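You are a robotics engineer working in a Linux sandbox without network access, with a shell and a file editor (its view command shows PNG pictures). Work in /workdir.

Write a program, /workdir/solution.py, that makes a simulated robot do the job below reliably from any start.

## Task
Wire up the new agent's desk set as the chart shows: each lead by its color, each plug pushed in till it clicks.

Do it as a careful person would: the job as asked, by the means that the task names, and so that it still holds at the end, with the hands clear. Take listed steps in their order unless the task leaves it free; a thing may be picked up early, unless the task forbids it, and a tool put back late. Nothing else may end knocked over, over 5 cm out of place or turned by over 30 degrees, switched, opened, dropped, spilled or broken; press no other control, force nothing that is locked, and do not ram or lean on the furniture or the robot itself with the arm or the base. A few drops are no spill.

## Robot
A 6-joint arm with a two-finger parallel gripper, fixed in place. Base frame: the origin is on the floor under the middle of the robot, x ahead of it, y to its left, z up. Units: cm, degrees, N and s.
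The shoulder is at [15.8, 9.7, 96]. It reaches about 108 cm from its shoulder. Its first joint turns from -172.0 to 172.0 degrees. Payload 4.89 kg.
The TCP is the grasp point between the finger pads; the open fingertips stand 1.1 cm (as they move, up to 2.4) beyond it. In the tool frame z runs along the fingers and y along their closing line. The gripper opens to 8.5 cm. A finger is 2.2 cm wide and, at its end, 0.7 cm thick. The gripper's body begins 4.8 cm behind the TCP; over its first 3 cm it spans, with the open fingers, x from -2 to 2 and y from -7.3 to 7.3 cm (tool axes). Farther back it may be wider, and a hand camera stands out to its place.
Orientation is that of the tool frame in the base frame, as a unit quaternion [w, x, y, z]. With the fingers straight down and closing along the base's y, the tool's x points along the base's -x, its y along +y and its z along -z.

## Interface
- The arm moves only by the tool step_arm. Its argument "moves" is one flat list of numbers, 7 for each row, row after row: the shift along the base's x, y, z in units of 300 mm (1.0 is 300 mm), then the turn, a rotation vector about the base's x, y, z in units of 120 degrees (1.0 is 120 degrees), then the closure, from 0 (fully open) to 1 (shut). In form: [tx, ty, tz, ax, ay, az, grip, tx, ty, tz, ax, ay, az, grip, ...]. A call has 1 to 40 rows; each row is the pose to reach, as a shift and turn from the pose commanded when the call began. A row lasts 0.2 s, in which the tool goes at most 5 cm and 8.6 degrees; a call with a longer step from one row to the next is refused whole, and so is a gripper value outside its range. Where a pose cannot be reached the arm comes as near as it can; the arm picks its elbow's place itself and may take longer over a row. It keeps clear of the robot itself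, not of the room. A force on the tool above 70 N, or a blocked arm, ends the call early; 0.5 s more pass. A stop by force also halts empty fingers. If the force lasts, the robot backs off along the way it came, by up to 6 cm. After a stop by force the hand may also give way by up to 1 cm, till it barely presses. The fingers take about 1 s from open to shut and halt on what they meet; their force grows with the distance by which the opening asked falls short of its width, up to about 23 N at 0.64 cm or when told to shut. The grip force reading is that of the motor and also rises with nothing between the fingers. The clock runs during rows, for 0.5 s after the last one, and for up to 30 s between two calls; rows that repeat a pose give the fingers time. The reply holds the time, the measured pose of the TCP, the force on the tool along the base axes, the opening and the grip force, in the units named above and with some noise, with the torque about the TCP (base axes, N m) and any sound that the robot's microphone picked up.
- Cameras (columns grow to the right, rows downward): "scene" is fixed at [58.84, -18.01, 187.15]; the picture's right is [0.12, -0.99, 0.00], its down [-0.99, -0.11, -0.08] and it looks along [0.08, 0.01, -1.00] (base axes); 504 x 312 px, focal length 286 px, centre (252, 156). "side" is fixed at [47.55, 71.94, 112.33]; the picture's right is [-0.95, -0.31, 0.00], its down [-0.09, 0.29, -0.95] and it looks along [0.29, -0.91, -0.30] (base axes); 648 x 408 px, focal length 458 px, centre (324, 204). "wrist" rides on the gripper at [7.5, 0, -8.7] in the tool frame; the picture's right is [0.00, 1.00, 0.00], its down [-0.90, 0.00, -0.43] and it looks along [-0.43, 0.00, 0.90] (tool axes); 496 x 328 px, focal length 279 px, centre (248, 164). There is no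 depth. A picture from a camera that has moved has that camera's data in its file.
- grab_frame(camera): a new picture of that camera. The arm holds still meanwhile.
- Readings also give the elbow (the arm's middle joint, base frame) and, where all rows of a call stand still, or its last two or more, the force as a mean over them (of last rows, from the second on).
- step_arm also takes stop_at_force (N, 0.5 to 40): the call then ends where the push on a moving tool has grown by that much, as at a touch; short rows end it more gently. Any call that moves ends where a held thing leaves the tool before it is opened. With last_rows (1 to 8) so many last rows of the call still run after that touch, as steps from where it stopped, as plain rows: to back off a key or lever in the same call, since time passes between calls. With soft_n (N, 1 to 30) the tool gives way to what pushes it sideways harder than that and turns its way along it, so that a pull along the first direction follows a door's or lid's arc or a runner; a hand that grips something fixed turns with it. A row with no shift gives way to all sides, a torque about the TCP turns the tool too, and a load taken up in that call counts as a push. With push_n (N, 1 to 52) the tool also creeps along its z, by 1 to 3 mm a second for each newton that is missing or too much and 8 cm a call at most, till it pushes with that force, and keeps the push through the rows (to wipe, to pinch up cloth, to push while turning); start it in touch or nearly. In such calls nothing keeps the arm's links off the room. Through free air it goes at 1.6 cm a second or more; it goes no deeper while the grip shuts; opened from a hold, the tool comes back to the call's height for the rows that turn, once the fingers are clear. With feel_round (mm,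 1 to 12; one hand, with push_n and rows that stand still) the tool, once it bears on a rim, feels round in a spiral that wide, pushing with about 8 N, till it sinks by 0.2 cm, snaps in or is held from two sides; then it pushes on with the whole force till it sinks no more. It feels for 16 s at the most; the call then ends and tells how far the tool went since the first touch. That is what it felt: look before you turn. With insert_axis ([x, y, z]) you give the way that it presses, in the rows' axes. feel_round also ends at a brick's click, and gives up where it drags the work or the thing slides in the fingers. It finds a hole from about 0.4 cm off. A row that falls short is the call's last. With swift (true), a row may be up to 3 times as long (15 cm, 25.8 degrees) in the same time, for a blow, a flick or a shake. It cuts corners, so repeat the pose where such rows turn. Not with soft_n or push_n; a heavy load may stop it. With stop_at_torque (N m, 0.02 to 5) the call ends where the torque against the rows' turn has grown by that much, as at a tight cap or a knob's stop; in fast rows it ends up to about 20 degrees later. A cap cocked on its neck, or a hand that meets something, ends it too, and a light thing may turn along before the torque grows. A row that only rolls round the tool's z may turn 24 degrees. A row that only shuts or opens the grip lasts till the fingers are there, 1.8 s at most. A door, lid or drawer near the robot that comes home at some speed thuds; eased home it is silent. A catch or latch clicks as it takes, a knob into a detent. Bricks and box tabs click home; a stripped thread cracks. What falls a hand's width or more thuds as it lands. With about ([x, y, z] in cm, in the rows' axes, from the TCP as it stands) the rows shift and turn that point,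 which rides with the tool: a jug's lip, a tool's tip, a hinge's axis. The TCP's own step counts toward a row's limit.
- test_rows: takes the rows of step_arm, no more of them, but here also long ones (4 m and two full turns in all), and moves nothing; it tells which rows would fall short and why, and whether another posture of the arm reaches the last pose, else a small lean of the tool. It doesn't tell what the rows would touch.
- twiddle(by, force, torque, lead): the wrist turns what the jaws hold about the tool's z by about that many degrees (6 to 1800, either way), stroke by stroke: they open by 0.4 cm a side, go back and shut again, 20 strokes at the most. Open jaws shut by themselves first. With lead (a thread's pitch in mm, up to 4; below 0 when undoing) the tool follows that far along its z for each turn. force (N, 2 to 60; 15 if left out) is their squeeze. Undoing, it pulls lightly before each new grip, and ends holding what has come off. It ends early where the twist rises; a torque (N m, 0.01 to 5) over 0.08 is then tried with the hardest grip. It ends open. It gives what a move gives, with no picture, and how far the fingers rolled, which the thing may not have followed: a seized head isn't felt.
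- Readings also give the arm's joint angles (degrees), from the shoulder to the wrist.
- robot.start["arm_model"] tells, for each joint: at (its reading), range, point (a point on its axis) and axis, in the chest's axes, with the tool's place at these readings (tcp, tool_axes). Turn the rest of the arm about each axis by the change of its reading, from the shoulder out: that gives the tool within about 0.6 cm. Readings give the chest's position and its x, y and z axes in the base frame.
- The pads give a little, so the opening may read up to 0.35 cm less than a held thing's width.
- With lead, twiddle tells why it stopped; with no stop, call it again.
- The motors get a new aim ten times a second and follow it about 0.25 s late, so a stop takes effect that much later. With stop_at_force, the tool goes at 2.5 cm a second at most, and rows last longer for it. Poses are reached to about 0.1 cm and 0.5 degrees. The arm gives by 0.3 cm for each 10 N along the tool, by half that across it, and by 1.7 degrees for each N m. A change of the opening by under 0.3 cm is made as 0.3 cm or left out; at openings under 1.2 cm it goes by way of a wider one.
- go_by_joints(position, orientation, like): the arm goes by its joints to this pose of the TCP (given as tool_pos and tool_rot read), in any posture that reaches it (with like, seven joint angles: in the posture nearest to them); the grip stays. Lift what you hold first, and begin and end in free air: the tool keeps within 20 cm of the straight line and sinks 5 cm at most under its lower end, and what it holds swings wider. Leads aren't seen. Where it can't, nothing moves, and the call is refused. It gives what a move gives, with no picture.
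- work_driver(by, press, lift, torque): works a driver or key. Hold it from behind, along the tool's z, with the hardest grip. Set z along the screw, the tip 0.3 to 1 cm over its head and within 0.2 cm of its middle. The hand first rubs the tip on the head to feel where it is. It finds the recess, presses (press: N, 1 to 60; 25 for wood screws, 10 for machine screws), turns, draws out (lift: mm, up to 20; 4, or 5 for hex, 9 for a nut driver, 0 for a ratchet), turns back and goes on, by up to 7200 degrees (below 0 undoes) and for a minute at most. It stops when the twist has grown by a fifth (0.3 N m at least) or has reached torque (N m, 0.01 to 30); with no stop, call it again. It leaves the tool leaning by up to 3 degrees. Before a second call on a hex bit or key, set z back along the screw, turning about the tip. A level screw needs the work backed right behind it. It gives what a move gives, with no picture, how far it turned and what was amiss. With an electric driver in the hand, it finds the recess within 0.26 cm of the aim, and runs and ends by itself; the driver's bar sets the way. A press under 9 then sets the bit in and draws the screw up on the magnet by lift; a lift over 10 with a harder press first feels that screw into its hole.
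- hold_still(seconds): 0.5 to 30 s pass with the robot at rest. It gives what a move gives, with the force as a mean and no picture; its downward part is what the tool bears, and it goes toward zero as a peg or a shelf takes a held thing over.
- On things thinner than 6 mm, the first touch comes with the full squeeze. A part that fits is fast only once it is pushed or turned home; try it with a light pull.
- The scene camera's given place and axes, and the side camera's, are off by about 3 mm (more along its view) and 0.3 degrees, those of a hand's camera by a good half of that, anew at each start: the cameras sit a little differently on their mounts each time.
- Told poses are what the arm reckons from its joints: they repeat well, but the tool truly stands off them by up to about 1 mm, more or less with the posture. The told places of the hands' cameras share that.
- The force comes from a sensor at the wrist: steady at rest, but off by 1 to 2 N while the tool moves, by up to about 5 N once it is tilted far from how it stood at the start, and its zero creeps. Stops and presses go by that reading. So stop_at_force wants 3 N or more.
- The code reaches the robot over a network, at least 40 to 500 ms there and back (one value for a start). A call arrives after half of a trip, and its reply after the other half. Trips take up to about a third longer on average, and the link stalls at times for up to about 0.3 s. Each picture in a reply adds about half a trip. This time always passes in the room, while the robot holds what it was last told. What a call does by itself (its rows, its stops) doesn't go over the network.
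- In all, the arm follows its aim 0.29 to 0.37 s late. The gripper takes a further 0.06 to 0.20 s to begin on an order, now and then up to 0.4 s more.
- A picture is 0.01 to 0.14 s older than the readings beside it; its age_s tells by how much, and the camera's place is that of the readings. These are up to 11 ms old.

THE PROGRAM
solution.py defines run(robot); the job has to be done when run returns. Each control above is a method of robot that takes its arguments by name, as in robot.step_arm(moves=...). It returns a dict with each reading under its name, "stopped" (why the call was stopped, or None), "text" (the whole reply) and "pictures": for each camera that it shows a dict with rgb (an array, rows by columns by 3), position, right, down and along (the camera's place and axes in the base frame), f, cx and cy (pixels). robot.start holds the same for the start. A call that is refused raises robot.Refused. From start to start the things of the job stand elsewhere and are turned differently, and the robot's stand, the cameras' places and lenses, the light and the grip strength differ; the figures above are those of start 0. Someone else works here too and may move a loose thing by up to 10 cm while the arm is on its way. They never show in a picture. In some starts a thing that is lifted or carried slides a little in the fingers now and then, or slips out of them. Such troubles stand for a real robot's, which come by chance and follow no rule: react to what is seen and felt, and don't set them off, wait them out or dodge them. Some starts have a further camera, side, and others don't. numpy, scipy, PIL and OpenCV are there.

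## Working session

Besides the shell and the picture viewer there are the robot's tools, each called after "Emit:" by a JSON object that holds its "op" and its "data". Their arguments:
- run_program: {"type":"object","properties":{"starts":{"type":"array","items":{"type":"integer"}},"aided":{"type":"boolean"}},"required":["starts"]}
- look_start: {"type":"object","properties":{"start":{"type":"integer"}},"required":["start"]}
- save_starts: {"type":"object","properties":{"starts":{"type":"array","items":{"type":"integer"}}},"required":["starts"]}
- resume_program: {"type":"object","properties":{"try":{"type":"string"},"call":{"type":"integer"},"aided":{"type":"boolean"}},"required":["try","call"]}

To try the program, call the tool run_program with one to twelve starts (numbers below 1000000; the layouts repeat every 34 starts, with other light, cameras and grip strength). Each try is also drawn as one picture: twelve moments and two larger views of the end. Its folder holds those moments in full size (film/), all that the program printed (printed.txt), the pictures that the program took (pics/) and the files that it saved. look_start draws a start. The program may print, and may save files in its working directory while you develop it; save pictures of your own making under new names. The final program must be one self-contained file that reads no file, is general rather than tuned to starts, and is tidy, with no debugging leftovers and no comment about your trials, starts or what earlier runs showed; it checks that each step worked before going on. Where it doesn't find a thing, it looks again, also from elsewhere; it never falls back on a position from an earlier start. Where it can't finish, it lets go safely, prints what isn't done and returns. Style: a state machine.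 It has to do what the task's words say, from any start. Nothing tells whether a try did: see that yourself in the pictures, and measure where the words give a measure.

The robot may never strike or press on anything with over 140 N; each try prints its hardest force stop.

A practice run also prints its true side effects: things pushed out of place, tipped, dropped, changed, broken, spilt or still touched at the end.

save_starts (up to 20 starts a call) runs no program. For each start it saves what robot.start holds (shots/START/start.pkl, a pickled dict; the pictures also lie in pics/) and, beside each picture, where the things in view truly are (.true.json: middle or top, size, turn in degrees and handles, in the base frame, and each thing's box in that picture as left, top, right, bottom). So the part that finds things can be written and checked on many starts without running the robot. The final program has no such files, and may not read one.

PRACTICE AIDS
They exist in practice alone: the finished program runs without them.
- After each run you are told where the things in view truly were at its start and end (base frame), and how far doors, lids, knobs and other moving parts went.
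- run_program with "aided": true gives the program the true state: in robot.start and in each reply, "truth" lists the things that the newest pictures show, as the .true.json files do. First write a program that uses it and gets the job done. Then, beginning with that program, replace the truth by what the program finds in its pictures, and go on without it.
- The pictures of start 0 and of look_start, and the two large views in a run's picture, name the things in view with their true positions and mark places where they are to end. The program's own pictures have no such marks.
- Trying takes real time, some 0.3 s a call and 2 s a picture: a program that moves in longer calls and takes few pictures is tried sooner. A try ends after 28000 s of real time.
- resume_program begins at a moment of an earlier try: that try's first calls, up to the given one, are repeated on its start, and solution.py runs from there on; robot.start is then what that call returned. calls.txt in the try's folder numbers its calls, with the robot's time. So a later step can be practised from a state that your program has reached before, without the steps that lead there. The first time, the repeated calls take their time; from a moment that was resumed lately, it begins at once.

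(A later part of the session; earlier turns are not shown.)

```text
truly, at the start (base frame, cm): red lead middle [56.2, -14.7, 74.3]; red plug middle [67.0, -10.2, 74.5], turned -82.0 degrees; red plug middle [67.7, -16.2, 74.5], turned -82.0 degrees; green lead middle [41.1, 3.8, 74.2]; green plug middle [52.6, 5.4, 74.5], turned -97.0 degrees; green plug middle [51.8, -0.6, 74.5], turned -97.0 degrees; blue lead middle [44.5, -31.3, 74.3]; blue plug middle [56.0, -29.9, 74.6], turned -98.0 degrees; blue plug middle [55.1, -35.8, 74.6], turned -98.0 degrees; yellow lead middle [52.5, -25.6, 74.3]; yellow plug middle [62.6, -21.7, 74.6], turned -74.0 degrees; yellow plug middle [64.3, -27.5, 74.6], turned -74.0 degrees; purple lead middle [41.6, -53.7, 74.2]; purple plug middle [52.3, -49.7, 74.5], turned -85.0 degrees; purple plug middle [52.8, -55.6, 74.5], turned -85.0 degrees; orange lead middle [54.7, -57.5, 74.4]
truly, at the end (base frame, cm): red lead middle [59.3, 7.6, 75.8]; red plug middle [70.3, 11.5, 77.3], turned -90.0 degrees; red plug middle [70.3, 3.7, 77.3], turned -90.0 degrees; green lead middle [59.5, -7.1, 75.7]; green plug middle [70.3, -1.7, 77.3], turned -90.0 degrees; green plug middle [70.3, -9.5, 77.3], turned -90.0 degrees; blue lead middle [59.7, -22.9, 75.8]; blue plug middle [70.3, -15.5, 77.3], turned -90.0 degrees; blue plug middle [70.3, -30.5, 77.3], turned -90.0 degrees; yellow lead middle [60.1, -29.3, 75.7]; yellow plug middle [70.3, -21.5, 77.3], turned -90.0 degrees; yellow plug middle [70.3, -39.0, 77.3], turned -90.0 degrees; purple lead middle [59.6, -51.7, 75.8]; purple plug middle [70.1, -45.0, 77.3], turned -90.0 degrees; purple plug middle [70.1, -58.8, 77.3], turned -90.0 degrees; orange lead middle [59.8, -59.1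, 75.7]
                                                                                                                                                                                                                                                                                                                                                                                                                                                                                                                                                                                                                                                                                                                                                                                                                                                                                                                                                                                                                                                                                                                                                                                                                                                                                                                                                                                                                                                                                                                                                                                                                                                                                                                                                                                                                                                                                                                                                                                                                                                                                                                                                                                                                                                                                                                                                                                                                                                                               
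SUMMARY t=686 plugged 12 {'make_room': 2, 'inspect': 12, 'grasp': 12, 'carry': 12, 'find_hole': 12, 'regrip': 1} []

start 78: the program ran to its end; ended at 813 s after 474 calls; force stops 0; side effects: none; picture: runs/014_start78/film.png
truly, at the start (base frame, cm): red lead middle [59.3, 0.5, 74.3]; red plug middle [68.8, 7.2, 74.5], turned -69.0 degrees; red plug middle [70.8, 1.6, 74.5], turned -70.0 degrees; green lead middle [57.9, 29.3, 74.3]; green plug middle [69.3, 27.3, 74.5], turned -115.0 degrees; green plug middle [66.8, 21.9, 74.5], turned -115.0 degrees; blue lead middle [51.7, -19.8, 74.3]; blue plug middle [62.1, -14.6, 74.6], turned -79.0 degrees; blue plug middle [63.2, -20.5, 74.6], turned -79.0 degrees; yellow lead middle [56.4, -5.3, 74.5]; yellow plug middle [68.5, -4.7, 74.6], turned -99.0 degrees; yellow plug middle [66.0, -10.4, 74.6], turned -98.0 degrees; purple lead middle [59.3, -55.6, 74.3]; purple plug middle [66.8, -47.1, 74.5], turned -57.0 degrees; purple plug middle [70.1, -52.1, 74.5], turned -57.0 degrees; orange lead middle [56.4, -41.5, 74.3]
truly, at the end (base frame, cm): red lead middle [64.3, 22.7, 75.8]; red plug middle [75.3, 26.5, 77.3], turned -90.0 degrees; red plug middle [75.3, 18.7, 77.3], turned -90.0 degrees; green lead middle [64.3, 9.3, 75.8]; green plug middle [75.3, 13.3, 77.3], turned -90.0 degrees; green plug middle [75.3, 5.5, 77.3], turned -90.0 degrees; blue lead middle [64.7, -7.9, 75.8]; blue plug middle [75.3, -0.5, 77.3], turned -90.0 degrees; blue plug middle [75.3, -15.5, 77.3], turned -90.0 degrees; yellow lead middle [65.0, -15.3, 75.7]; yellow plug middle [75.3, -6.5, 77.3], turned -90.0 degrees; yellow plug middle [75.3, -24.0, 77.3], turned -90.0 degrees; purple lead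 middle [64.6, -36.9, 75.8]; purple plug middle [75.1, -30.0, 77.3], turned -90.0 degrees; purple plug middle [75.1, -43.8, 77.3], turned -90.0 degrees; orange lead middle [64.8, -44.2, 75.9]
                                                                                                                                                                                                                                                                                                                                                                                                                                                                                                                                                                                                                                                                                                                                                                                                                                                                                                                                                                                                                                                                                                                                                                                                                                                                                                                                                                                                                                                                                                                                                                                                                                                                                                                                                                                                                                                                                                                                                                                                                                                                                                                                                                                                                                                                                                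                                                                                                                                                              
SUMMARY t=813 plugged 12 {'make_room': 3, 'inspect': 15, 'grasp': 15, 'draw_out': 3, 'carry': 12, 'find_hole': 12, 'lay_down': 3} []
```

```bash
cd /workdir && ls && wc -l src/*.py sol.py solution.py && cat mk.sh && python ir.py 014 | head -150
```

```text
base.py
cl.py
colstat.py
dbg.py
ed.py
geo.py
good_009.py
ir.py
lg.sh
mk.sh
mont.py
ov.py
pics
pm.py
pp.py
pv.py
r2.py
r3.py
r4.py
raw.sh
reach.py
rs.py
runs
shots
sol.py
solution.py
src
src_008
src_009
src_010
src_013
start0
t1.py
t10.py
t2.py
t3.py
t4.py
t5.py
t6.py
t7.py
t8.py
t9.py
up.py
v
   289 src/a_model.py
   355 src/b_see.py
   194 src/c_plan.py
    77 src/d_arm.py
   468 src/e_job.py
  1383 sol.py
  1433 solution.py
  4199 total
#!/bin/bash
cd /workdir; cat src/[a-z]_*.py > sol.py
if [ "$1" = dev ]; then cat sol.py dbg.py > solution.py; fi
if [ "$1" = final ]; then cp sol.py solution.py; fi
69 t=808 plugged 12  long surveys 6 | #80 stop (-17.41 5.38 8.72) F (-0.10 0.20 0.40) w 0.0 7.0 the held thing left the to | #80 t588 RECOVER after carry
75 t=687 plugged 12  long surveys 0 | #27 rim x1 | #57 blu(-17.5 1.2 -9 f0.81) CORD
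78 t=813 plugged 12  long surveys 0 | #37 ora(-20.2 -24.9 20 f0.92) CORD | #46 ora(-20.7 -21.4 85 f0.88) CORD | #71 blu(-20.0 -3.3 -5 f0.92) CORD
79 t=784 plugged 12  long surveys 0 | #52 gre(-20.7 39.1 82 f0.93) CORD | #63 t579 REGRIP after press_home | #66 blu(-18.2 -4.6 -78 f0.89) c5.0 | #73 pur(-20.7 -31.3 -86 f0.84) CORD
81 t=920 plugged 12  long surveys 1 | #60 blu(-13.3 -4.5 71 f0.65) CORD | #67 t808 UNTHREAD after grasp
82 t=919 plugged 12  long surveys 5 | #29 gre(-20.0 40.6 82 f0.91) CORD | #34 t301 REGRIP after press_home | #53 rim x1 | #80 blu(-14.2 -9.5 -67 f0.72) c6.9 | #80 blu(-14.2 -9.5 -67 f0.72) GRASPFAIL tipz 0.50 w 3.52  | #88 blu(-14.2 -9.5 -68 f0.72) CORD | #88 blu(-14.2 -9.5 -68 f0.72) GRASPFAIL tipz 0.08 w 1.61  | #96 blu(-14.2 -9.4 -69 f0.71) CORD | #99 t840 REGRIP after press_home
87 t=686 plugged 12  long surveys 0 | #36 rear y=28.9 -0.52 0.04 fit 0.97 | #37 t331 REGRIP after press_home
88 t=892 plugged 12  long surveys 11 | #44 pur(-19.0 -25.3 -28 f0.85) CORD | #56 rim x1
89 t=765 plugged 12  long surveys 0 | #51 yel(-17.7 19.2 74 f0.83) CORD | #60 gre(-19.3 16.2 -64 f0.90) c5.4 | #60 rear y=21.0 0.44 0.04 fit 0.97 | #61 t597 REGRIP after press_home | #63 t675 UNTHREAD after grasp
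90 t=738 plugged 12  long surveys 0 | #55 blu(-17.5 1.4 -1 f0.78) CORD
100 t=727 plugged 12  long surveys 0 | #29 red(-20.5 23.2 -77 f0.91) CORD | #33 red(-14.7 22.4 -41 f0.92) c5.1
101 t=679 plugged 12  long surveys 0 | #22 rim x1 | #26 ora(-15.6 -15.2 57 f0.90) c5.2
```

```bash
cd /workdir && cat src/a_model.py src/b_see.py
```

```text
"""Wire up the desk set as its chart shows, with the wrist camera, the force sensor and the microphone.

Units are cm, degrees and N. The "desk frame" has its origin on the table under the outlet's port,
x into the devices, y to the left along the row of ports and z up.
"""
from collections import namedtuple

import cv2
import numpy as np
from scipy import ndimage, optimize
from scipy.spatial.transform import Rotation

# ---------------------------------------------------------------- the shapes of the things

Kind = namedtuple("Kind", "width height tip hole")
AUDIO = Kind(1.1, 1.1, 1.5, (0.5, 0.5))
NETWORK = Kind(1.5, 1.3, 1.4, (1.3, 0.95))
USB = Kind(1.7, 1.0, 1.0, (1.3, 0.55))
BODY, RELIEF, CORD, CORD_LENGTH = 2.6, 1.0, 0.4, 33.0

Port = namedtuple("Port", "name y kind")
PORTS = [Port("recorder AUDIO", 42.0, AUDIO), Port("headset amp REC", 34.2, AUDIO),
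         Port("headset amp PHONE", 28.8, AUDIO), Port("phone AMP", 21.0, AUDIO),
         Port("phone NET", 15.0, NETWORK), Port("phone PC", 9.0, NETWORK),
         Port("outlet DATA", 0.0, NETWORK), Port("computer LAN", -8.5, NETWORK),
         Port("computer USB 1", -14.5, USB), Port("computer USB 2", -20.5, USB),
         Port("light USB", -28.3, USB), Port("reader USB", -36.7, USB)]
PORT_HEIGHT, BEZEL, SEATED_GAP = 3.3, 0.32, 0.2

Device = namedtuple("Device", "y width shade title_width")
DEVICES = [Device(42.0, 7.8, 0.38, 6.6), Device(31.5, 11.0, 0.17, 7.7), Device(15.0, 19.6, 0.17, 4.3),
           Device(0.0, 8.0, 0.85, 4.9), Device(-14.5, 18.4, 0.17, 7.0), Device(-28.3, 6.6, 0.17, 3.7),
           Device(-36.7, 7.8, 0.8, 5.2)]
DEVICE_FOOT, DEVICE_TOP = 0.7, 7.6
TABLE_FRONT, TABLE_RIGHT, TABLE_LEFT = -32.0, -55.0, 59.0

HUES = {"red": 4.0, "orange": 27.0, "yellow": 52.0, "green": 132.0, "blue": 213.0, "purple": 275.0}

CAMERA_AT = np.array([7.5, 0.0, -8.83])
CAMERA_AXES = np.array([[0.0, 1.0, 0.0], [-0.9027, 0.0, -0.4302], [-0.4302, 0.0, 0.9027]])
FULL_OPENING = 8.5
PAD_EDGES = [((1.30, -2.2), (1.22, 0.2)), ((0.6, 0.99), (-0.6, 1.05)), ((-1.18, 0.5), (-1.18, -0.9))]


def turn(yaw):
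    return Rotation.from_euler("z", yaw, degrees=True).as_matrix()


def heading(yaw):
    return turn(yaw)[:, 0]


def wrap(angle):
    return (angle + 180.0) % 360.0 - 180.0


class Pose(namedtuple("Pose", "x y z yaw pitch roll", defaults=[0.0, 0.0, 0.0])):
    """A pose of the hand: fingers down and leaning forward by pitch, the camera behind them."""
    DOWN = np.diag([-1.0, 1.0, -1.0])

    @classmethod
    def of(cls, position, axes):
        yaw, roll, lean = Rotation.from_matrix(axes @ cls.DOWN).as_euler("ZXY", degrees=True)
        return cls(*position, yaw, -lean, roll)

    @property
    def position(self):
        return np.array(self[:3], float)

    @property
    def axes(self):
        return Rotation.from_euler("ZXY", [self.yaw, self.roll, -self.pitch], degrees=True).as_matrix() @ self.DOWN

    def moved(self, ahead=0.0, left=0.0, up=0.0):
        return Pose(*(self.position + turn(self.yaw) @ (ahead, left, up)), *self[3:])


class Frame:
    """An upright frame within the robot's base frame."""

    def __init__(self, origin=(0.0, 0.0, 0.0), yaw=0.0):
        self.origin, self.yaw, self.axes = np.array(origin, float), yaw, turn(yaw)

    def to_base(self, points):
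        return np.asarray(points, float) @ self.axes.T + self.origin

    def from_base(self, points):
        return (np.asarray(points, float) - self.origin) @ self.axes


class View:
    """A wrist picture whose camera is placed in a given frame."""

    def __init__(self, picture, mount=(0.0, 0.0, 0.0), frame=None):
        frame = frame or Frame()
        axes = np.array([picture["right"], picture["down"], picture["along"]], float)
        self.position = frame.from_base(np.array(picture["position"], float) + np.asarray(mount) @ axes)
        self.axes = axes @ frame.axes
        self.rgb = np.asarray(picture["rgb"], np.uint8)
        self.grey = self.rgb.astype(np.float32).mean(axis=2)
        self.focal = float(picture["f"])
        self.centre = np.array([picture["cx"], picture["cy"]], float) - 0.5
        self.mount = np.asarray(mount, float)

    def pixel(self, in_camera):
        return self.centre + self.focal * in_camera[..., :2] / np.maximum(in_camera[..., 2:], 0.5)

    def project(self, points):
        return self.pixel((np.asarray(points, float) - self.position) @ self.axes.T)

    def project_tool(self, points):
        return self.pixel((np.asarray(points, float) - CAMERA_AT) @ CAMERA_AXES.T - self.mount)

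    def rays(self, pixels):
        flat = (np.asarray(pixels, float) - self.centre) / self.focal
        return flat @ self.axes[:2] + self.axes[2]

    def sample(self, image, points, outside=0.0):
        """The image's values at a grid of points."""
        at = self.project(points).astype(np.float32)
        return cv2.remap(image, at[..., 0], at[..., 1], cv2.INTER_LINEAR,
                         borderMode=cv2.BORDER_CONSTANT, borderValue=(outside,) * 4)


def values_at(image, pixels):
    return ndimage.map_coordinates(image, [pixels[..., 1], pixels[..., 0]], order=1, mode="nearest")


def peak(scores):
    """The highest score, with its row and column to a fraction of a cell."""
    row, column = np.unravel_index(np.argmax(scores), scores.shape)

    def fraction(line, i):
        if not 0 < i < len(line) - 1:
            return float(i)
        bend = line[i - 1] - 2.0 * line[i] + line[i + 1]
        return i + (0.5 * (line[i - 1] - line[i + 1]) / bend if bend < 0 else 0.0)

    return float(scores[row, column]), fraction(scores[:, column], row), fraction(scores[row], column)


# ---------------------------------------------------------------- the camera's mount and the desk set

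def measure_mount(views):
    """How far the camera sits off its told place (camera axes), from the outlines of the open pads."""
    image = np.mean([np.log(view.rgb[..., 0] + 20.0) for view in views], axis=0)
    image = cv2.GaussianBlur(image, (0, 0), 0.8)
    view, points, outward = views[0], [], []
    for side in (-1.0, 1.0):
        y = side * FULL_OPENING / 2
        middle = view.project_tool([0.0, y, -0.5])
        for (x0, z0), (x1, z1) in PAD_EDGES:
            edge = np.linspace([x0, y, z0], [x1, y, z1], 14)
            first, last = view.project_tool(edge[[0, -1]])
            normal = np.array([last[1] - first[1], first[0] - last[0]]) / np.linalg.norm(last - first)
            points.append((edge - CAMERA_AT) @ CAMERA_AXES.T)
            outward.append(np.tile(normal * np.sign(normal @ (first - middle)), (len(edge), 1)))
    points, outward = np.concatenate(points), np.concatenate(outward)

    def contrast(offsets):
        at = view.pixel(points - np.asarray(offsets)[..., None, :])
        step = values_at(image, at + outward) - values_at(image, at - outward)
        return np.tanh(1.5 * step).mean(axis=-1)

    span = np.arange(-0.6, 0.61, 0.05)
    grid = np.stack(np.meshgrid(span, span, span), axis=-1).reshape(-1, 3)
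    start = grid[np.argmax(contrast(grid))]
    simplex = start + 0.03 * np.vstack([np.zeros(3), np.eye(3)])
    return optimize.minimize(lambda offset: -contrast(offset), start, method="Nelder-Mead",
                             options={"initial_simplex": simplex, "xatol": 2e-3}).x


def front_shades(y, z):
    """The expected brightness of the devices' fronts at the given places."""
    shades = np.full(np.broadcast(y, z).shape, 0.5, np.float32)
    for device in DEVICES:
        across = abs(y - device.y)
        shades[(across < device.width / 2 + 0.7) & (z > DEVICE_FOOT)] = device.shade
        shades[(across < device.title_width / 2) & (abs(z - 6.55) < 0.42)] = 0.5 * device.shade + 0.27
    for port in PORTS:
        across, up = abs(y - port.y), abs(z - PORT_HEIGHT)
        label = (across < 1.3) & (abs(z - 4.9) < 0.42)
        shades[label] = 0.5 * shades[label] + 0.27
        if port.kind is AUDIO:
            beyond = np.hypot(across, up) - port.kind.hole[0] / 2
        else:
            beyond = np.maximum(across - port.kind.hole[0] / 2, up - port.kind.hole[1] / 2)
        shades[beyond < BEZEL] = 0.62
        shades[beyond < 0] = 0.12
    return shades


def front_pattern(ys, zs, blur):
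    """front_shades on a grid, without jagged edges and blurred by so many cells."""
    cell = abs(ys[1] - ys[0])
    shifts = cell * np.array([-0.375, -0.125, 0.125, 0.375])
    shades = np.mean([front_shades(ys[None] + dy, zs[:, None] + dz) for dy in shifts for dz in shifts], axis=0)
    return cv2.GaussianBlur(shades, (0, 0), blur)


def upright_grid(ys, zs, x=0.0):
    y, z = np.meshgrid(ys, zs)
    return np.stack([np.full_like(y, x), y, z], axis=-1)


def find_desk_set(view):
    """Where the row of devices stands in a wide view: how well it fits, and its frame."""
    grey = np.log(cv2.GaussianBlur(view.grey, (0, 0), 0.7) + 15.0)
    left, top = 45.5, 7.4

    def detail(image, cell):
        known, size = np.isfinite(image), (int(3.0 / cell) | 1,) * 2
        image = np.where(known, image - image[known].mean(), 0.0) if known.any() else np.zeros_like(image)
        around = cv2.blur(image, size) / np.maximum(cv2.blur(known.astype(np.float32), size), 0.01)
        return (image - 0.85 * around) * known

    def search(cell, yaws, distances, ys, zs):
        pattern = front_pattern(np.arange(left, -40.5, -cell), np.arange(top, -1.0, -cell), 0.25 / cell)
        pattern = detail(np.log(pattern + 0.06), cell)
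        best = (-1.0, None, None)
        for yaw in yaws:
            plane = Frame(view.position, yaw).to_base(upright_grid(ys, zs))
            for distance in distances:
                seen = detail(view.sample(grey, plane + distance * heading(yaw), np.nan), cell)
                seen[::2, ::2] += 0.01
                scores = cv2.matchTemplate(seen, pattern, cv2.TM_CCOEFF_NORMED)
                score, row, column = peak(scores)
                if score > best[0]:
                    place = np.array([distance, ys[0] - cell * column - left, zs[0] - cell * row - top])
                    best = (score, place, yaw)
        return best

    ahead = np.degrees(np.arctan2(view.axes[2, 1], view.axes[2, 0]))
    _, place, yaw = search(0.4, ahead + np.arange(-30.0, 31.0, 2.0), np.arange(26.0, 72.0, 1.0),
                           np.arange(80.0, -80.0, -0.4), np.arange(-20.0, -60.0, -0.4))
    for yaw_step, step in ((1.0, 0.5), (0.3, 0.15)):
        score, place, yaw = search(0.2, yaw + yaw_step * np.arange(-3, 4), place[0] + step * np.arange(-5, 6),
                                   np.arange(place[1] + 50.0, place[1] - 45.0, -0.2),
                                   np.arange(place[2] + 11.0, place[2] - 5.0, -0.2))
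    return score, Frame(Frame(view.position, yaw).to_base(place), yaw)


def spot_port(view, port, reach):
    """The pixel of a port's middle in a view placed in the desk frame, or None where it isn't clear."""
    cell, half = 0.05, (1.5, 1.1)
    ys = port.y + np.arange(half[0] + reach, -half[0] - reach - 1e-6, -cell)
    zs = PORT_HEIGHT + np.arange(half[1] + reach, -half[1] - reach - 1e-6, -cell)
    seen = view.sample(view.grey, upright_grid(ys, zs), np.nan)
    if np.isnan(seen).any():
        return None
    margin = int(round(reach / cell))
    pattern = front_pattern(ys[margin:-margin], zs[margin:-margin], 1.6)
    score, row, column = peak(cv2.matchTemplate(seen, pattern, cv2.TM_CCOEFF_NORMED))
    if score < 0.8:
        return None
    return view.project([0.0, port.y - cell * (column - margin), PORT_HEIGHT - cell * (row - margin)])


def port_aside(view, port):
    """How far a port stands to the left of its place, seen over the plug that is held before it; 0 if unclear."""
    cell, margin = 0.03, 12
    across, up = (round((size / 2 + 0.2) / cell) + margin for size in port.kind.hole)
    ys, zs = port.y - cell * np.arange(-across, across + 1), PORT_HEIGHT + cell * np.arange(up, -margin - 2, -1)
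    pattern = front_pattern(ys, zs, 2.0)[margin:-margin, margin:-margin]
    score, _, column = peak(cv2.matchTemplate(view.sample(view.grey, upright_grid(ys, zs)), pattern, cv2.TM_CCOEFF_NORMED))
    return -cell * (column - margin) if score > 0.7 else 0.0


def refine_desk_set(pictures, mount, desk):
    """Fit the desk frame to the ports in near views: the frame, the ports that agree and their error."""
    for reach in (1.2, 0.4):
        sightings = []
        for picture in pictures:
            in_desk, in_base = View(picture, mount, desk), View(picture, mount)
            spots = [(port, spot_port(in_desk, port, reach)) for port in PORTS]
            sightings += [(in_base, port, pixel) for port, pixel in spots if pixel is not None]
        if len(sightings) < 8:
            return desk, set(), np.inf

        def misses(x):
            frame = Frame(x[:3], x[3])
            return np.concatenate([view.project(frame.to_base([0.0, port.y, PORT_HEIGHT])) - pixel
                                   for view, port, pixel in sightings])

        fit = optimize.least_squares(misses, np.append(desk.origin, desk.yaw), loss="soft_l1", f_scale=0.7)
        desk = Frame(fit.x[:3], fit.x[3])
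    errors = np.linalg.norm(fit.fun.reshape(-1, 2), axis=1)
    agree = {port for (_, port, _), error in zip(sightings, errors) if error < 2.5}
    return desk, agree, float(np.median(errors))


# ---------------------------------------------------------------- colours and the chart

FAINT = {"red": 0.30, "orange": 0.33, "yellow": 0.35, "green": 0.21, "blue": 0.24, "purple": 0.20}


def tints(rgb, white):
    """Each pixel's hue, strength of colour and channels, measured against the colour of a neutral ground."""
    level = cv2.GaussianBlur(rgb.astype(np.float32), (0, 0), 0.6)
    level *= 1.0 + 0.15 * np.clip((level - 244.0) / 10.0, 0.0, 1.0)  # allows for overexposure
    ratio = (level + 4.0) / (white + 4.0)
    red, green, blue = np.moveaxis(ratio / ratio.max(axis=2, keepdims=True), 2, 0)
    a, b = red - (green + blue) / 2, 0.866 * (green - blue)
    return np.degrees(np.arctan2(b, a)), np.hypot(a, b), ratio


def exceeds(values, limit):
    """A soft test: 0 well below the limit, 1 well above it."""
    return np.clip(0.5 + 1.7 * (values / limit - 1.0), 0.0, 1.0).astype(np.float32)


def colour_shares(rgb, white):
    """For each lead colour, how surely each pixel has it (0 to 1)."""
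    hue, strength, ratio = tints(rgb, white)
    gaps = {colour: abs(wrap(hue - centre)) for colour, centre in HUES.items()}
    nearest = np.minimum(np.min(list(gaps.values()), axis=0), 45.0)
    return {colour: exceeds(strength, FAINT[colour]) * (gap <= nearest) * (ratio.min(axis=2) < 0.95)
            * exceeds(ratio.max(axis=2), 0.5 if colour in ("orange", "yellow") else 0.1)
            for colour, gap in gaps.items()}


def shaded_share(rgb, white, colour):
    """How surely each pixel has a colour, in deep shade too; a like colour may be taken for it."""
    hue, strength, _ = tints(rgb, white)
    strongly, within = (1.4, 28.0) if HUES[colour] < 90.0 else (1.1, 42.0)
< truncated lines 326-356 >
...n == colour}) == 1 for colour in HUES)
    return list(wiring) if in_a_row and kinds_match else None


# ---------------------------------------------------------------- the hand's shape

def fingertip_reach(opening):
    """How far the fingertips stand beyond the TCP."""
    return np.sqrt(5.7 ** 2 - (opening / 2 - 0.4) ** 2) - 3.25


def fingertip_drop(pitch):
    """How far the nearly shut fingertips reach below the TCP."""
    return 2.42 * np.cos(np.radians(pitch)) + 1.1 * np.sin(np.radians(pitch))


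def finger_slices(opening):
    """A finger with its links in the tool frame: for each z, the half depth in x and the inner and outer y."""
    half, tip = opening / 2, fingertip_reach(opening)
    return [(tip, 1.15, half, half + 0.75), (tip - 1.2, 1.15, half, half + 1.1), (tip - 3.0, 1.4, half, half + 2.1),
            (tip - 4.5, 2.0, half, half + 3.0), (-5.5, 2.0, 0.5, 6.3 + 0.12 * opening), (-8.0, 2.0, 0.0, 7.0)]


def hand_points(opening):
    """Points on the outside of the gripper, the camera and the wrist, in the tool frame."""
    slices = np.array(finger_slices(opening))
    slices = np.concatenate([np.linspace(a, b, 4) for a, b in zip(slices, slices[1:])])
    points = [(sx * depth, sy * outer, z) for z, depth, _, outer in slices for sx in (-1, 1) for sy in (-1, 0, 1)]
    points += [(4.2 * np.cos(a), 4.2 * np.sin(a), z) for a in np.arange(12) * np.pi / 6 for z in (-8.0, -12.0, -17.0)]
    points += [(x, y, z) for x in (6.0, 10.0) for y in (-1.8, 1.8) for z in (-7.5, -12.0)]
    points += [(-5.0, y, z) for y in (-2.0, 2.0) for z in (-7.0, -11.0)]
    return np.array(points)


def hidden_by_fingers(view, opening):
    hidden = np.zeros(view.grey.shape, np.uint8)
    slices = finger_slices(opening)[:-1]
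    for side in (-1.0, 1.0):
        for pair in zip(slices, slices[1:]):
            corners = [(x, side * y, z) for z, depth, *ys in pair for x in (-depth, depth) for y in ys]
            cv2.fillConvexPoly(hidden, cv2.convexHull(np.round(view.project_tool(corners)).astype(np.int32)), 1)
    return cv2.dilate(hidden, np.ones((5, 5))) > 0


# ---------------------------------------------------------------- the leads on the table

class Plug(namedtuple("Plug", "colour kind x y yaw fit", defaults=[0.0])):
    """A plug lying on the table: its body's middle, the way its tip points and how well its outline fits."""

    @property
    def frame(self):
        return Frame((self.x, self.y, 0.0), self.yaw)

    @property
    def place(self):
        return np.array([self.x, self.y])

    def along(self, distance):
        return self.place + np.multiply.outer(distance, heading(self.yaw)[:2])

    def parts(self):
        return [self.frame.to_base(part + (0.0, 0.0, self.kind.height / 2)) for part in plug_parts(self.kind)]


def box_corners(back, front, width, height):
    return np.array([(x, y * width / 2, z * height / 2) for x in (back, front) for y in (-1, 1) for z in (-1, 1)])


def plug_parts(kind):
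    """The corners of a plug's body, strain relief and tip about the body's middle, x toward the tip."""
    ring = np.array([(0.0, np.cos(a), np.sin(a)) for a in np.arange(8) * np.pi / 4])
    relief = np.concatenate([0.4 * ring - (BODY / 2, 0, 0), 0.27 * ring - (BODY / 2 + RELIEF, 0, 0)])
    body = np.concatenate([box_corners(-BODY / 2, BODY / 2, kind.width - 0.16, kind.height - 0.16),
                           box_corners(0.08 - BODY / 2, BODY / 2 - 0.08, kind.width - 0.04, kind.height - 0.04)])
    return body, relief, box_corners(BODY / 2, BODY / 2 + kind.tip, *kind.hole)


def seated_middle(port):
    return np.array([-BODY / 2 - SEATED_GAP, port.y, PORT_HEIGHT])


class Patch:
    """A part of a picture in which outlines are drawn at three times its resolution."""
    ZOOM = 3

    def __init__(self, view, middle, radius):
        self.view, self.scale = view, view.focal / max((middle - view.position) @ view.axes[2], 5.0)
        self.corner = np.round(view.project(middle) - radius * self.scale)
        self.size = int(2 * radius * self.scale) * self.ZOOM

    def cut(self, image):
        steps = np.arange(self.size, dtype=np.float32) / self.ZOOM
        columns, rows = np.meshgrid(steps + np.float32(self.corner[0]), steps + np.float32(self.corner[1]))
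        return cv2.remap(image.astype(np.float32), columns, rows, cv2.INTER_LINEAR)

    def fill(self, *solids):
        drawn = np.zeros((self.size, self.size), np.uint8)
        for corners in solids:
            pixels = np.round((self.view.project(corners) - self.corner) * self.ZOOM * 16).astype(np.int32)
            cv2.fillConvexPoly(drawn, cv2.convexHull(pixels), 1, shift=4)
        return drawn


def mean_over(image, mask):
    return float((image * mask).sum() / max(mask.sum(), 1))


def climb(score, start, steps):
    """Maximise a score from a start, with first steps of the given sizes."""
    simplex = np.asarray(start, float) + np.vstack([np.zeros(len(steps)), np.diag(steps)])
    return optimize.minimize(lambda x: -score(x), start, method="Nelder-Mead",
                             options={"initial_simplex": simplex, "xatol": 0.01, "fatol": 1.0, "maxfev": 120}).x


def flat_grid(xs, ys, height):
    x, y = np.meshgrid(xs, ys, indexing="ij")
    return np.stack([x, y, np.full_like(x, height)], axis=-1)


CELL = 0.2
MAP_X, MAP_Y = np.arange(TABLE_FRONT - 2.0, 0.0, CELL), np.arange(TABLE_RIGHT, TABLE_LEFT, CELL)


class TableView:
    """The colours on the table in one view that is placed in the desk frame."""

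    def __init__(self, view, opening, plugged):
        self.view = view
        rows, columns = np.indices(view.grey.shape)
        rays = view.rays(np.stack([columns, rows], axis=-1))
        distance = view.position[2] / np.maximum(-rays[..., 2], 0.05)
        x, y = (view.position[axis] + distance * rays[..., axis] for axis in (0, 1))
        clear = ~hidden_by_fingers(view, opening) & (x > TABLE_FRONT) & (y > TABLE_RIGHT) & (y < TABLE_LEFT)
        table = clear & (x < -0.8)
        self.white = np.median(view.rgb[table | ~table.any()], axis=0).astype(np.float32)
        size = int(min(5.0 * view.focal / view.position[2], 121)) | 1
        ground = np.where(table[..., None], view.rgb, self.white).astype(np.uint8)
        ground = cv2.medianBlur(cv2.copyMakeBorder(ground, *[size] * 4, cv2.BORDER_REFLECT), size)
        shares = colour_shares(view.rgb, ground[size:-size, size:-size].astype(np.float32))
        self.shown = (clear & (x < 0.3)).astype(np.float32)
        self.loose = self.shown * self.outside(
            box_corners(-BODY / 2 - RELIEF, BODY / 2, port.kind.width + 0.3, port.kind.height + 0.3) + seated_middle(port)
            for port in plugged)
        coloured = exceeds(tints(view.rgb, self.white)[1], 0.2)
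        self.shares = {colour: np.minimum(share, coloured) * self.loose for colour, share in shares.items()}
        self.anything = np.max(list(self.shares.values()), axis=0)
        self.clutter = (self.anything > 0.7).astype(np.float32)

    def outside(self, solids):
        mask = np.ones(self.view.grey.shape, np.float32)
        for corners in solids:
            cv2.fillConvexPoly(mask, cv2.convexHull(np.round(self.view.project(corners)).astype(np.int32)), 0.0)
        return mask

    def guesses(self, colour, kind, count):
        """Rough poses at which the colour has the shape of a plug with its cord."""
        share = self.view.sample(self.shares[colour], flat_grid(MAP_X, MAP_Y, 0.7 * kind.height))
        rows, columns = np.nonzero(cv2.blur(share, (5, 5)) > 0.5)
        if not len(rows):
            return []
        top, left = max(rows.min() - 25, 0), max(columns.min() - 25, 0)
        share = share[top:rows.max() + 25, left:columns.max() + 25]
        x, y = np.meshgrid(np.arange(-22, 23) * CELL, np.arange(-22, 23) * CELL, indexing="ij")
        yaws, scores = np.arange(-180.0, 180.0, 10.0), []
        for yaw in yaws:
            cos, sin, _ = heading(yaw)
            ahead, aside = x * cos + y * sin, abs(y * cos - x * sin)
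            body = (abs(ahead) < BODY / 2) & (aside < kind.width / 2)
            cord = (ahead < -BODY / 2) & (ahead > -BODY / 2 - 2.6) & (aside < 0.25)
            margin = (ahead < BODY / 2 + 1.0) & (ahead > -BODY / 2 - 1.2) & (aside < kind.width / 2 + 0.8)
            margin &= np.where(ahead < -BODY / 2 - 0.3, aside > 0.5, aside > kind.width / 2 + 0.2)
            beyond = (abs(ahead - BODY / 2 - kind.tip - 0.7) < 0.5) & (aside < 0.5)
            kernel = sum(weight * part / part.sum() for weight, part in
                         ((1.0, body), (0.3, cord), (-0.7, margin), (-0.3, beyond)))
            scores.append(cv2.filter2D(share, -1, kernel.astype(np.float32), borderType=cv2.BORDER_CONSTANT))
        best, best_yaw, found = np.max(scores, axis=0), np.argmax(scores, axis=0), []
        for _ in range(count):
            row, column = np.unravel_index(np.argmax(best), best.shape)
            if best[row, column] < 0.55:
                break
            found.append(Plug(colour, kind, MAP_X[top + row], MAP_Y[left + column], yaws[best_yaw[row, column]]))
            cv2.circle(best, (int(column), int(row)), int(1.2 / CELL), 0.0, -1)
        return found

    def fit(self, guess):
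        """The pose near a guess at which the plug's outline best covers its colour."""
        patch = Patch(self.view, np.array([guess.x, guess.y, guess.kind.height / 2]), 4.0)
        own, shown = patch.cut(self.shares[guess.colour]), patch.cut(self.loose)
        other = patch.cut(self.anything) - own
        evidence = own - (shown - own - other)

        def posed(pose):
            return guess._replace(x=pose[0], y=pose[1], yaw=wrap(20.0 * pose[2]))

        def score(pose):
            body, relief, tip = posed(pose).parts()
            solid = patch.fill(body, relief)
            return float((evidence * solid).sum() + 0.7 * (own * (patch.fill(tip) > solid)).sum())  # metal mirrors colour

        pose = climb(score, (guess.x, guess.y, guess.yaw / 20.0), (0.3, 0.3, 0.3))
        plug = posed(climb(score, pose, (-0.1, -0.1, -0.15)))
        body, relief, tip = (patch.fill(part) for part in plug.parts())
        gap = cv2.distanceTransform(1 - (body | relief | tip), cv2.DIST_L2, 3) / (patch.scale * Patch.ZOOM)
        covered = own + 0.5 * other
        fit = 0.75 * mean_over(covered, body) + 0.25 * mean_over(covered, relief > body)
        fit -= mean_over(own, (gap > 0.15) & (gap < 0.6)) + 0.1 * mean_over(own, tip > body)
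        return plug._replace(fit=fit - 0.25 * (1.0 - len(self.cord(plug, 3.0)) / 6.0))

    def plugs(self, colour, kind):
        fitted = [self.fit(guess) for guess in self.guesses(colour, kind, 4)]
        fitted += [self.fit(plug._replace(yaw=plug.yaw + 180.0)) for plug in fitted if 0.15 < plug.fit < 0.75]
        return distinct(plug for plug in fitted if plug.fit > 0.4)

    def beside(self, plug):
        """The picture of all that is coloured, but for this plug."""
        return self.clutter * cv2.erode(self.outside(plug.parts()), np.ones((3, 3)))

    def alike(self, colour):
        """The picture of a colour and of those that a thin cord of it may be taken for."""
        return np.max([share for other, share in self.shares.items() if abs(HUES[other] - HUES[colour]) < 30.0], axis=0)

    def foreign(self, colour):
        """The picture of all that surely has another colour than this."""
        return self.clutter * (self.alike(colour) < 0.3)

    def cords_meet(self, plugs, other):
        """Whether the cord between two plugs lies across a cord of another colour."""
        def stretches(share):
            _, parts, sizes, _ = cv2.connectedComponentsWithStats((share > 0.6).astype(np.uint8))
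            return ((sizes[:, cv2.CC_STAT_AREA] > 100)[parts] & (parts > 0)).astype(np.uint8)

        own = self.shares[plugs[0].colour] * self.outside(part for plug in plugs for part in plug.parts())
        return np.count_nonzero(cv2.dilate(stretches(own), np.ones((9, 9))) & stretches(self.shares[other])) > 8

    def share_within(self, image, frame, xs, ys, height):
        """The mean of an image over a level rectangle in a frame."""
        grid = flat_grid(np.linspace(*xs, 14), np.linspace(*ys, 10), height)
        return float(self.view.sample(image, frame.to_base(grid)).mean())

    def cord(self, plug, length):
        """Frames along a plug's cord, as far as it can be followed, each heading toward the plug."""
        place, yaw, frames, lost = np.append(plug.along(-BODY / 2 - RELIEF), CORD), plug.yaw, [], 0
        bends, own = np.arange(-30.0, 31.0, 5.0), np.maximum(self.shares[plug.colour], 0.8 * self.alike(plug.colour))
        while len(frames) * 0.5 < length and lost < 4:
            ways = np.array([heading(yaw + bend) for bend in bends])
            ahead = place - ways[:, None] * np.linspace(0.3, 1.6, 8)[:, None]
            across = np.cross(ways, (0.0, 0.0, 0.1))[:, None]
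            scores = sum(self.view.sample(own, ahead + side * across).mean(axis=1) / 3 for side in (-1, 0, 1))
            scores -= abs(bends) / 300.0
            lost = lost + 1 if scores.max() < 0.25 else 0
            yaw += bends[np.argmax(scores)]
            place = place - 0.5 * heading(yaw)
            frames.append(Frame((place[0], place[1], 0.0), wrap(yaw)))
        return frames[:len(frames) - lost]


def distinct(plugs):
    """The best fitting of any plugs that would share a place."""
    kept = []
    for plug in sorted(plugs, key=lambda plug: -plug.fit):
        if all(overlap(plug, other) < 0.2 for other in kept):
            kept.append(plug)
    return kept


def overlap(plug, other):
    """The share of a plug's length that lies within another plug."""
    ahead, aside, _ = other.frame.from_base(plug.frame.to_base(np.outer(np.linspace(-2.3, 2.3, 12), (1, 0, 0)))).T
    return np.mean((abs(ahead) < BODY / 2 + 1.0) & (abs(aside) < 0.7 * other.kind.width))


def rear_offset(view, colour, white, kind, middle, yaw=0.0):
    """How far a level plug's rear stands ahead and to the left of where it is expected, and how well it fits."""
    frame = Frame(middle, yaw)
    patch = Patch(view, frame.origin, 3.5)
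    own, (body, relief, _) = patch.cut(shaded_share(view.rgb, white, colour)), plug_parts(kind)
    window = patch.fill(frame.to_base(box_corners(-BODY / 2 - RELIEF, -0.6, kind.width + 0.6, kind.height)))
    parts = body, relief, box_corners(-5.0, 0.0, CORD, 0.0)

    def error(offset):
        return mean_over(abs(own - patch.fill(*(frame.to_base(part + (*offset, 0.0)) for part in parts))), window)

    ahead = left = 0.0
    for _ in range(2):
        left = min(np.arange(-0.8, 0.81, 0.04), key=lambda left: error((ahead, left)))
        ahead = min(np.arange(-1.2, 1.21, 0.04), key=lambda ahead: error((ahead, left)))
    sight = frame.from_base(view.position)
    trust = min(sight[2] / np.hypot(*sight[:2]) / 0.55, 1.0)  # a shallow view tells little about the distance
    return float(trust * ahead), float(left), 1.0 - error((ahead, left))
```

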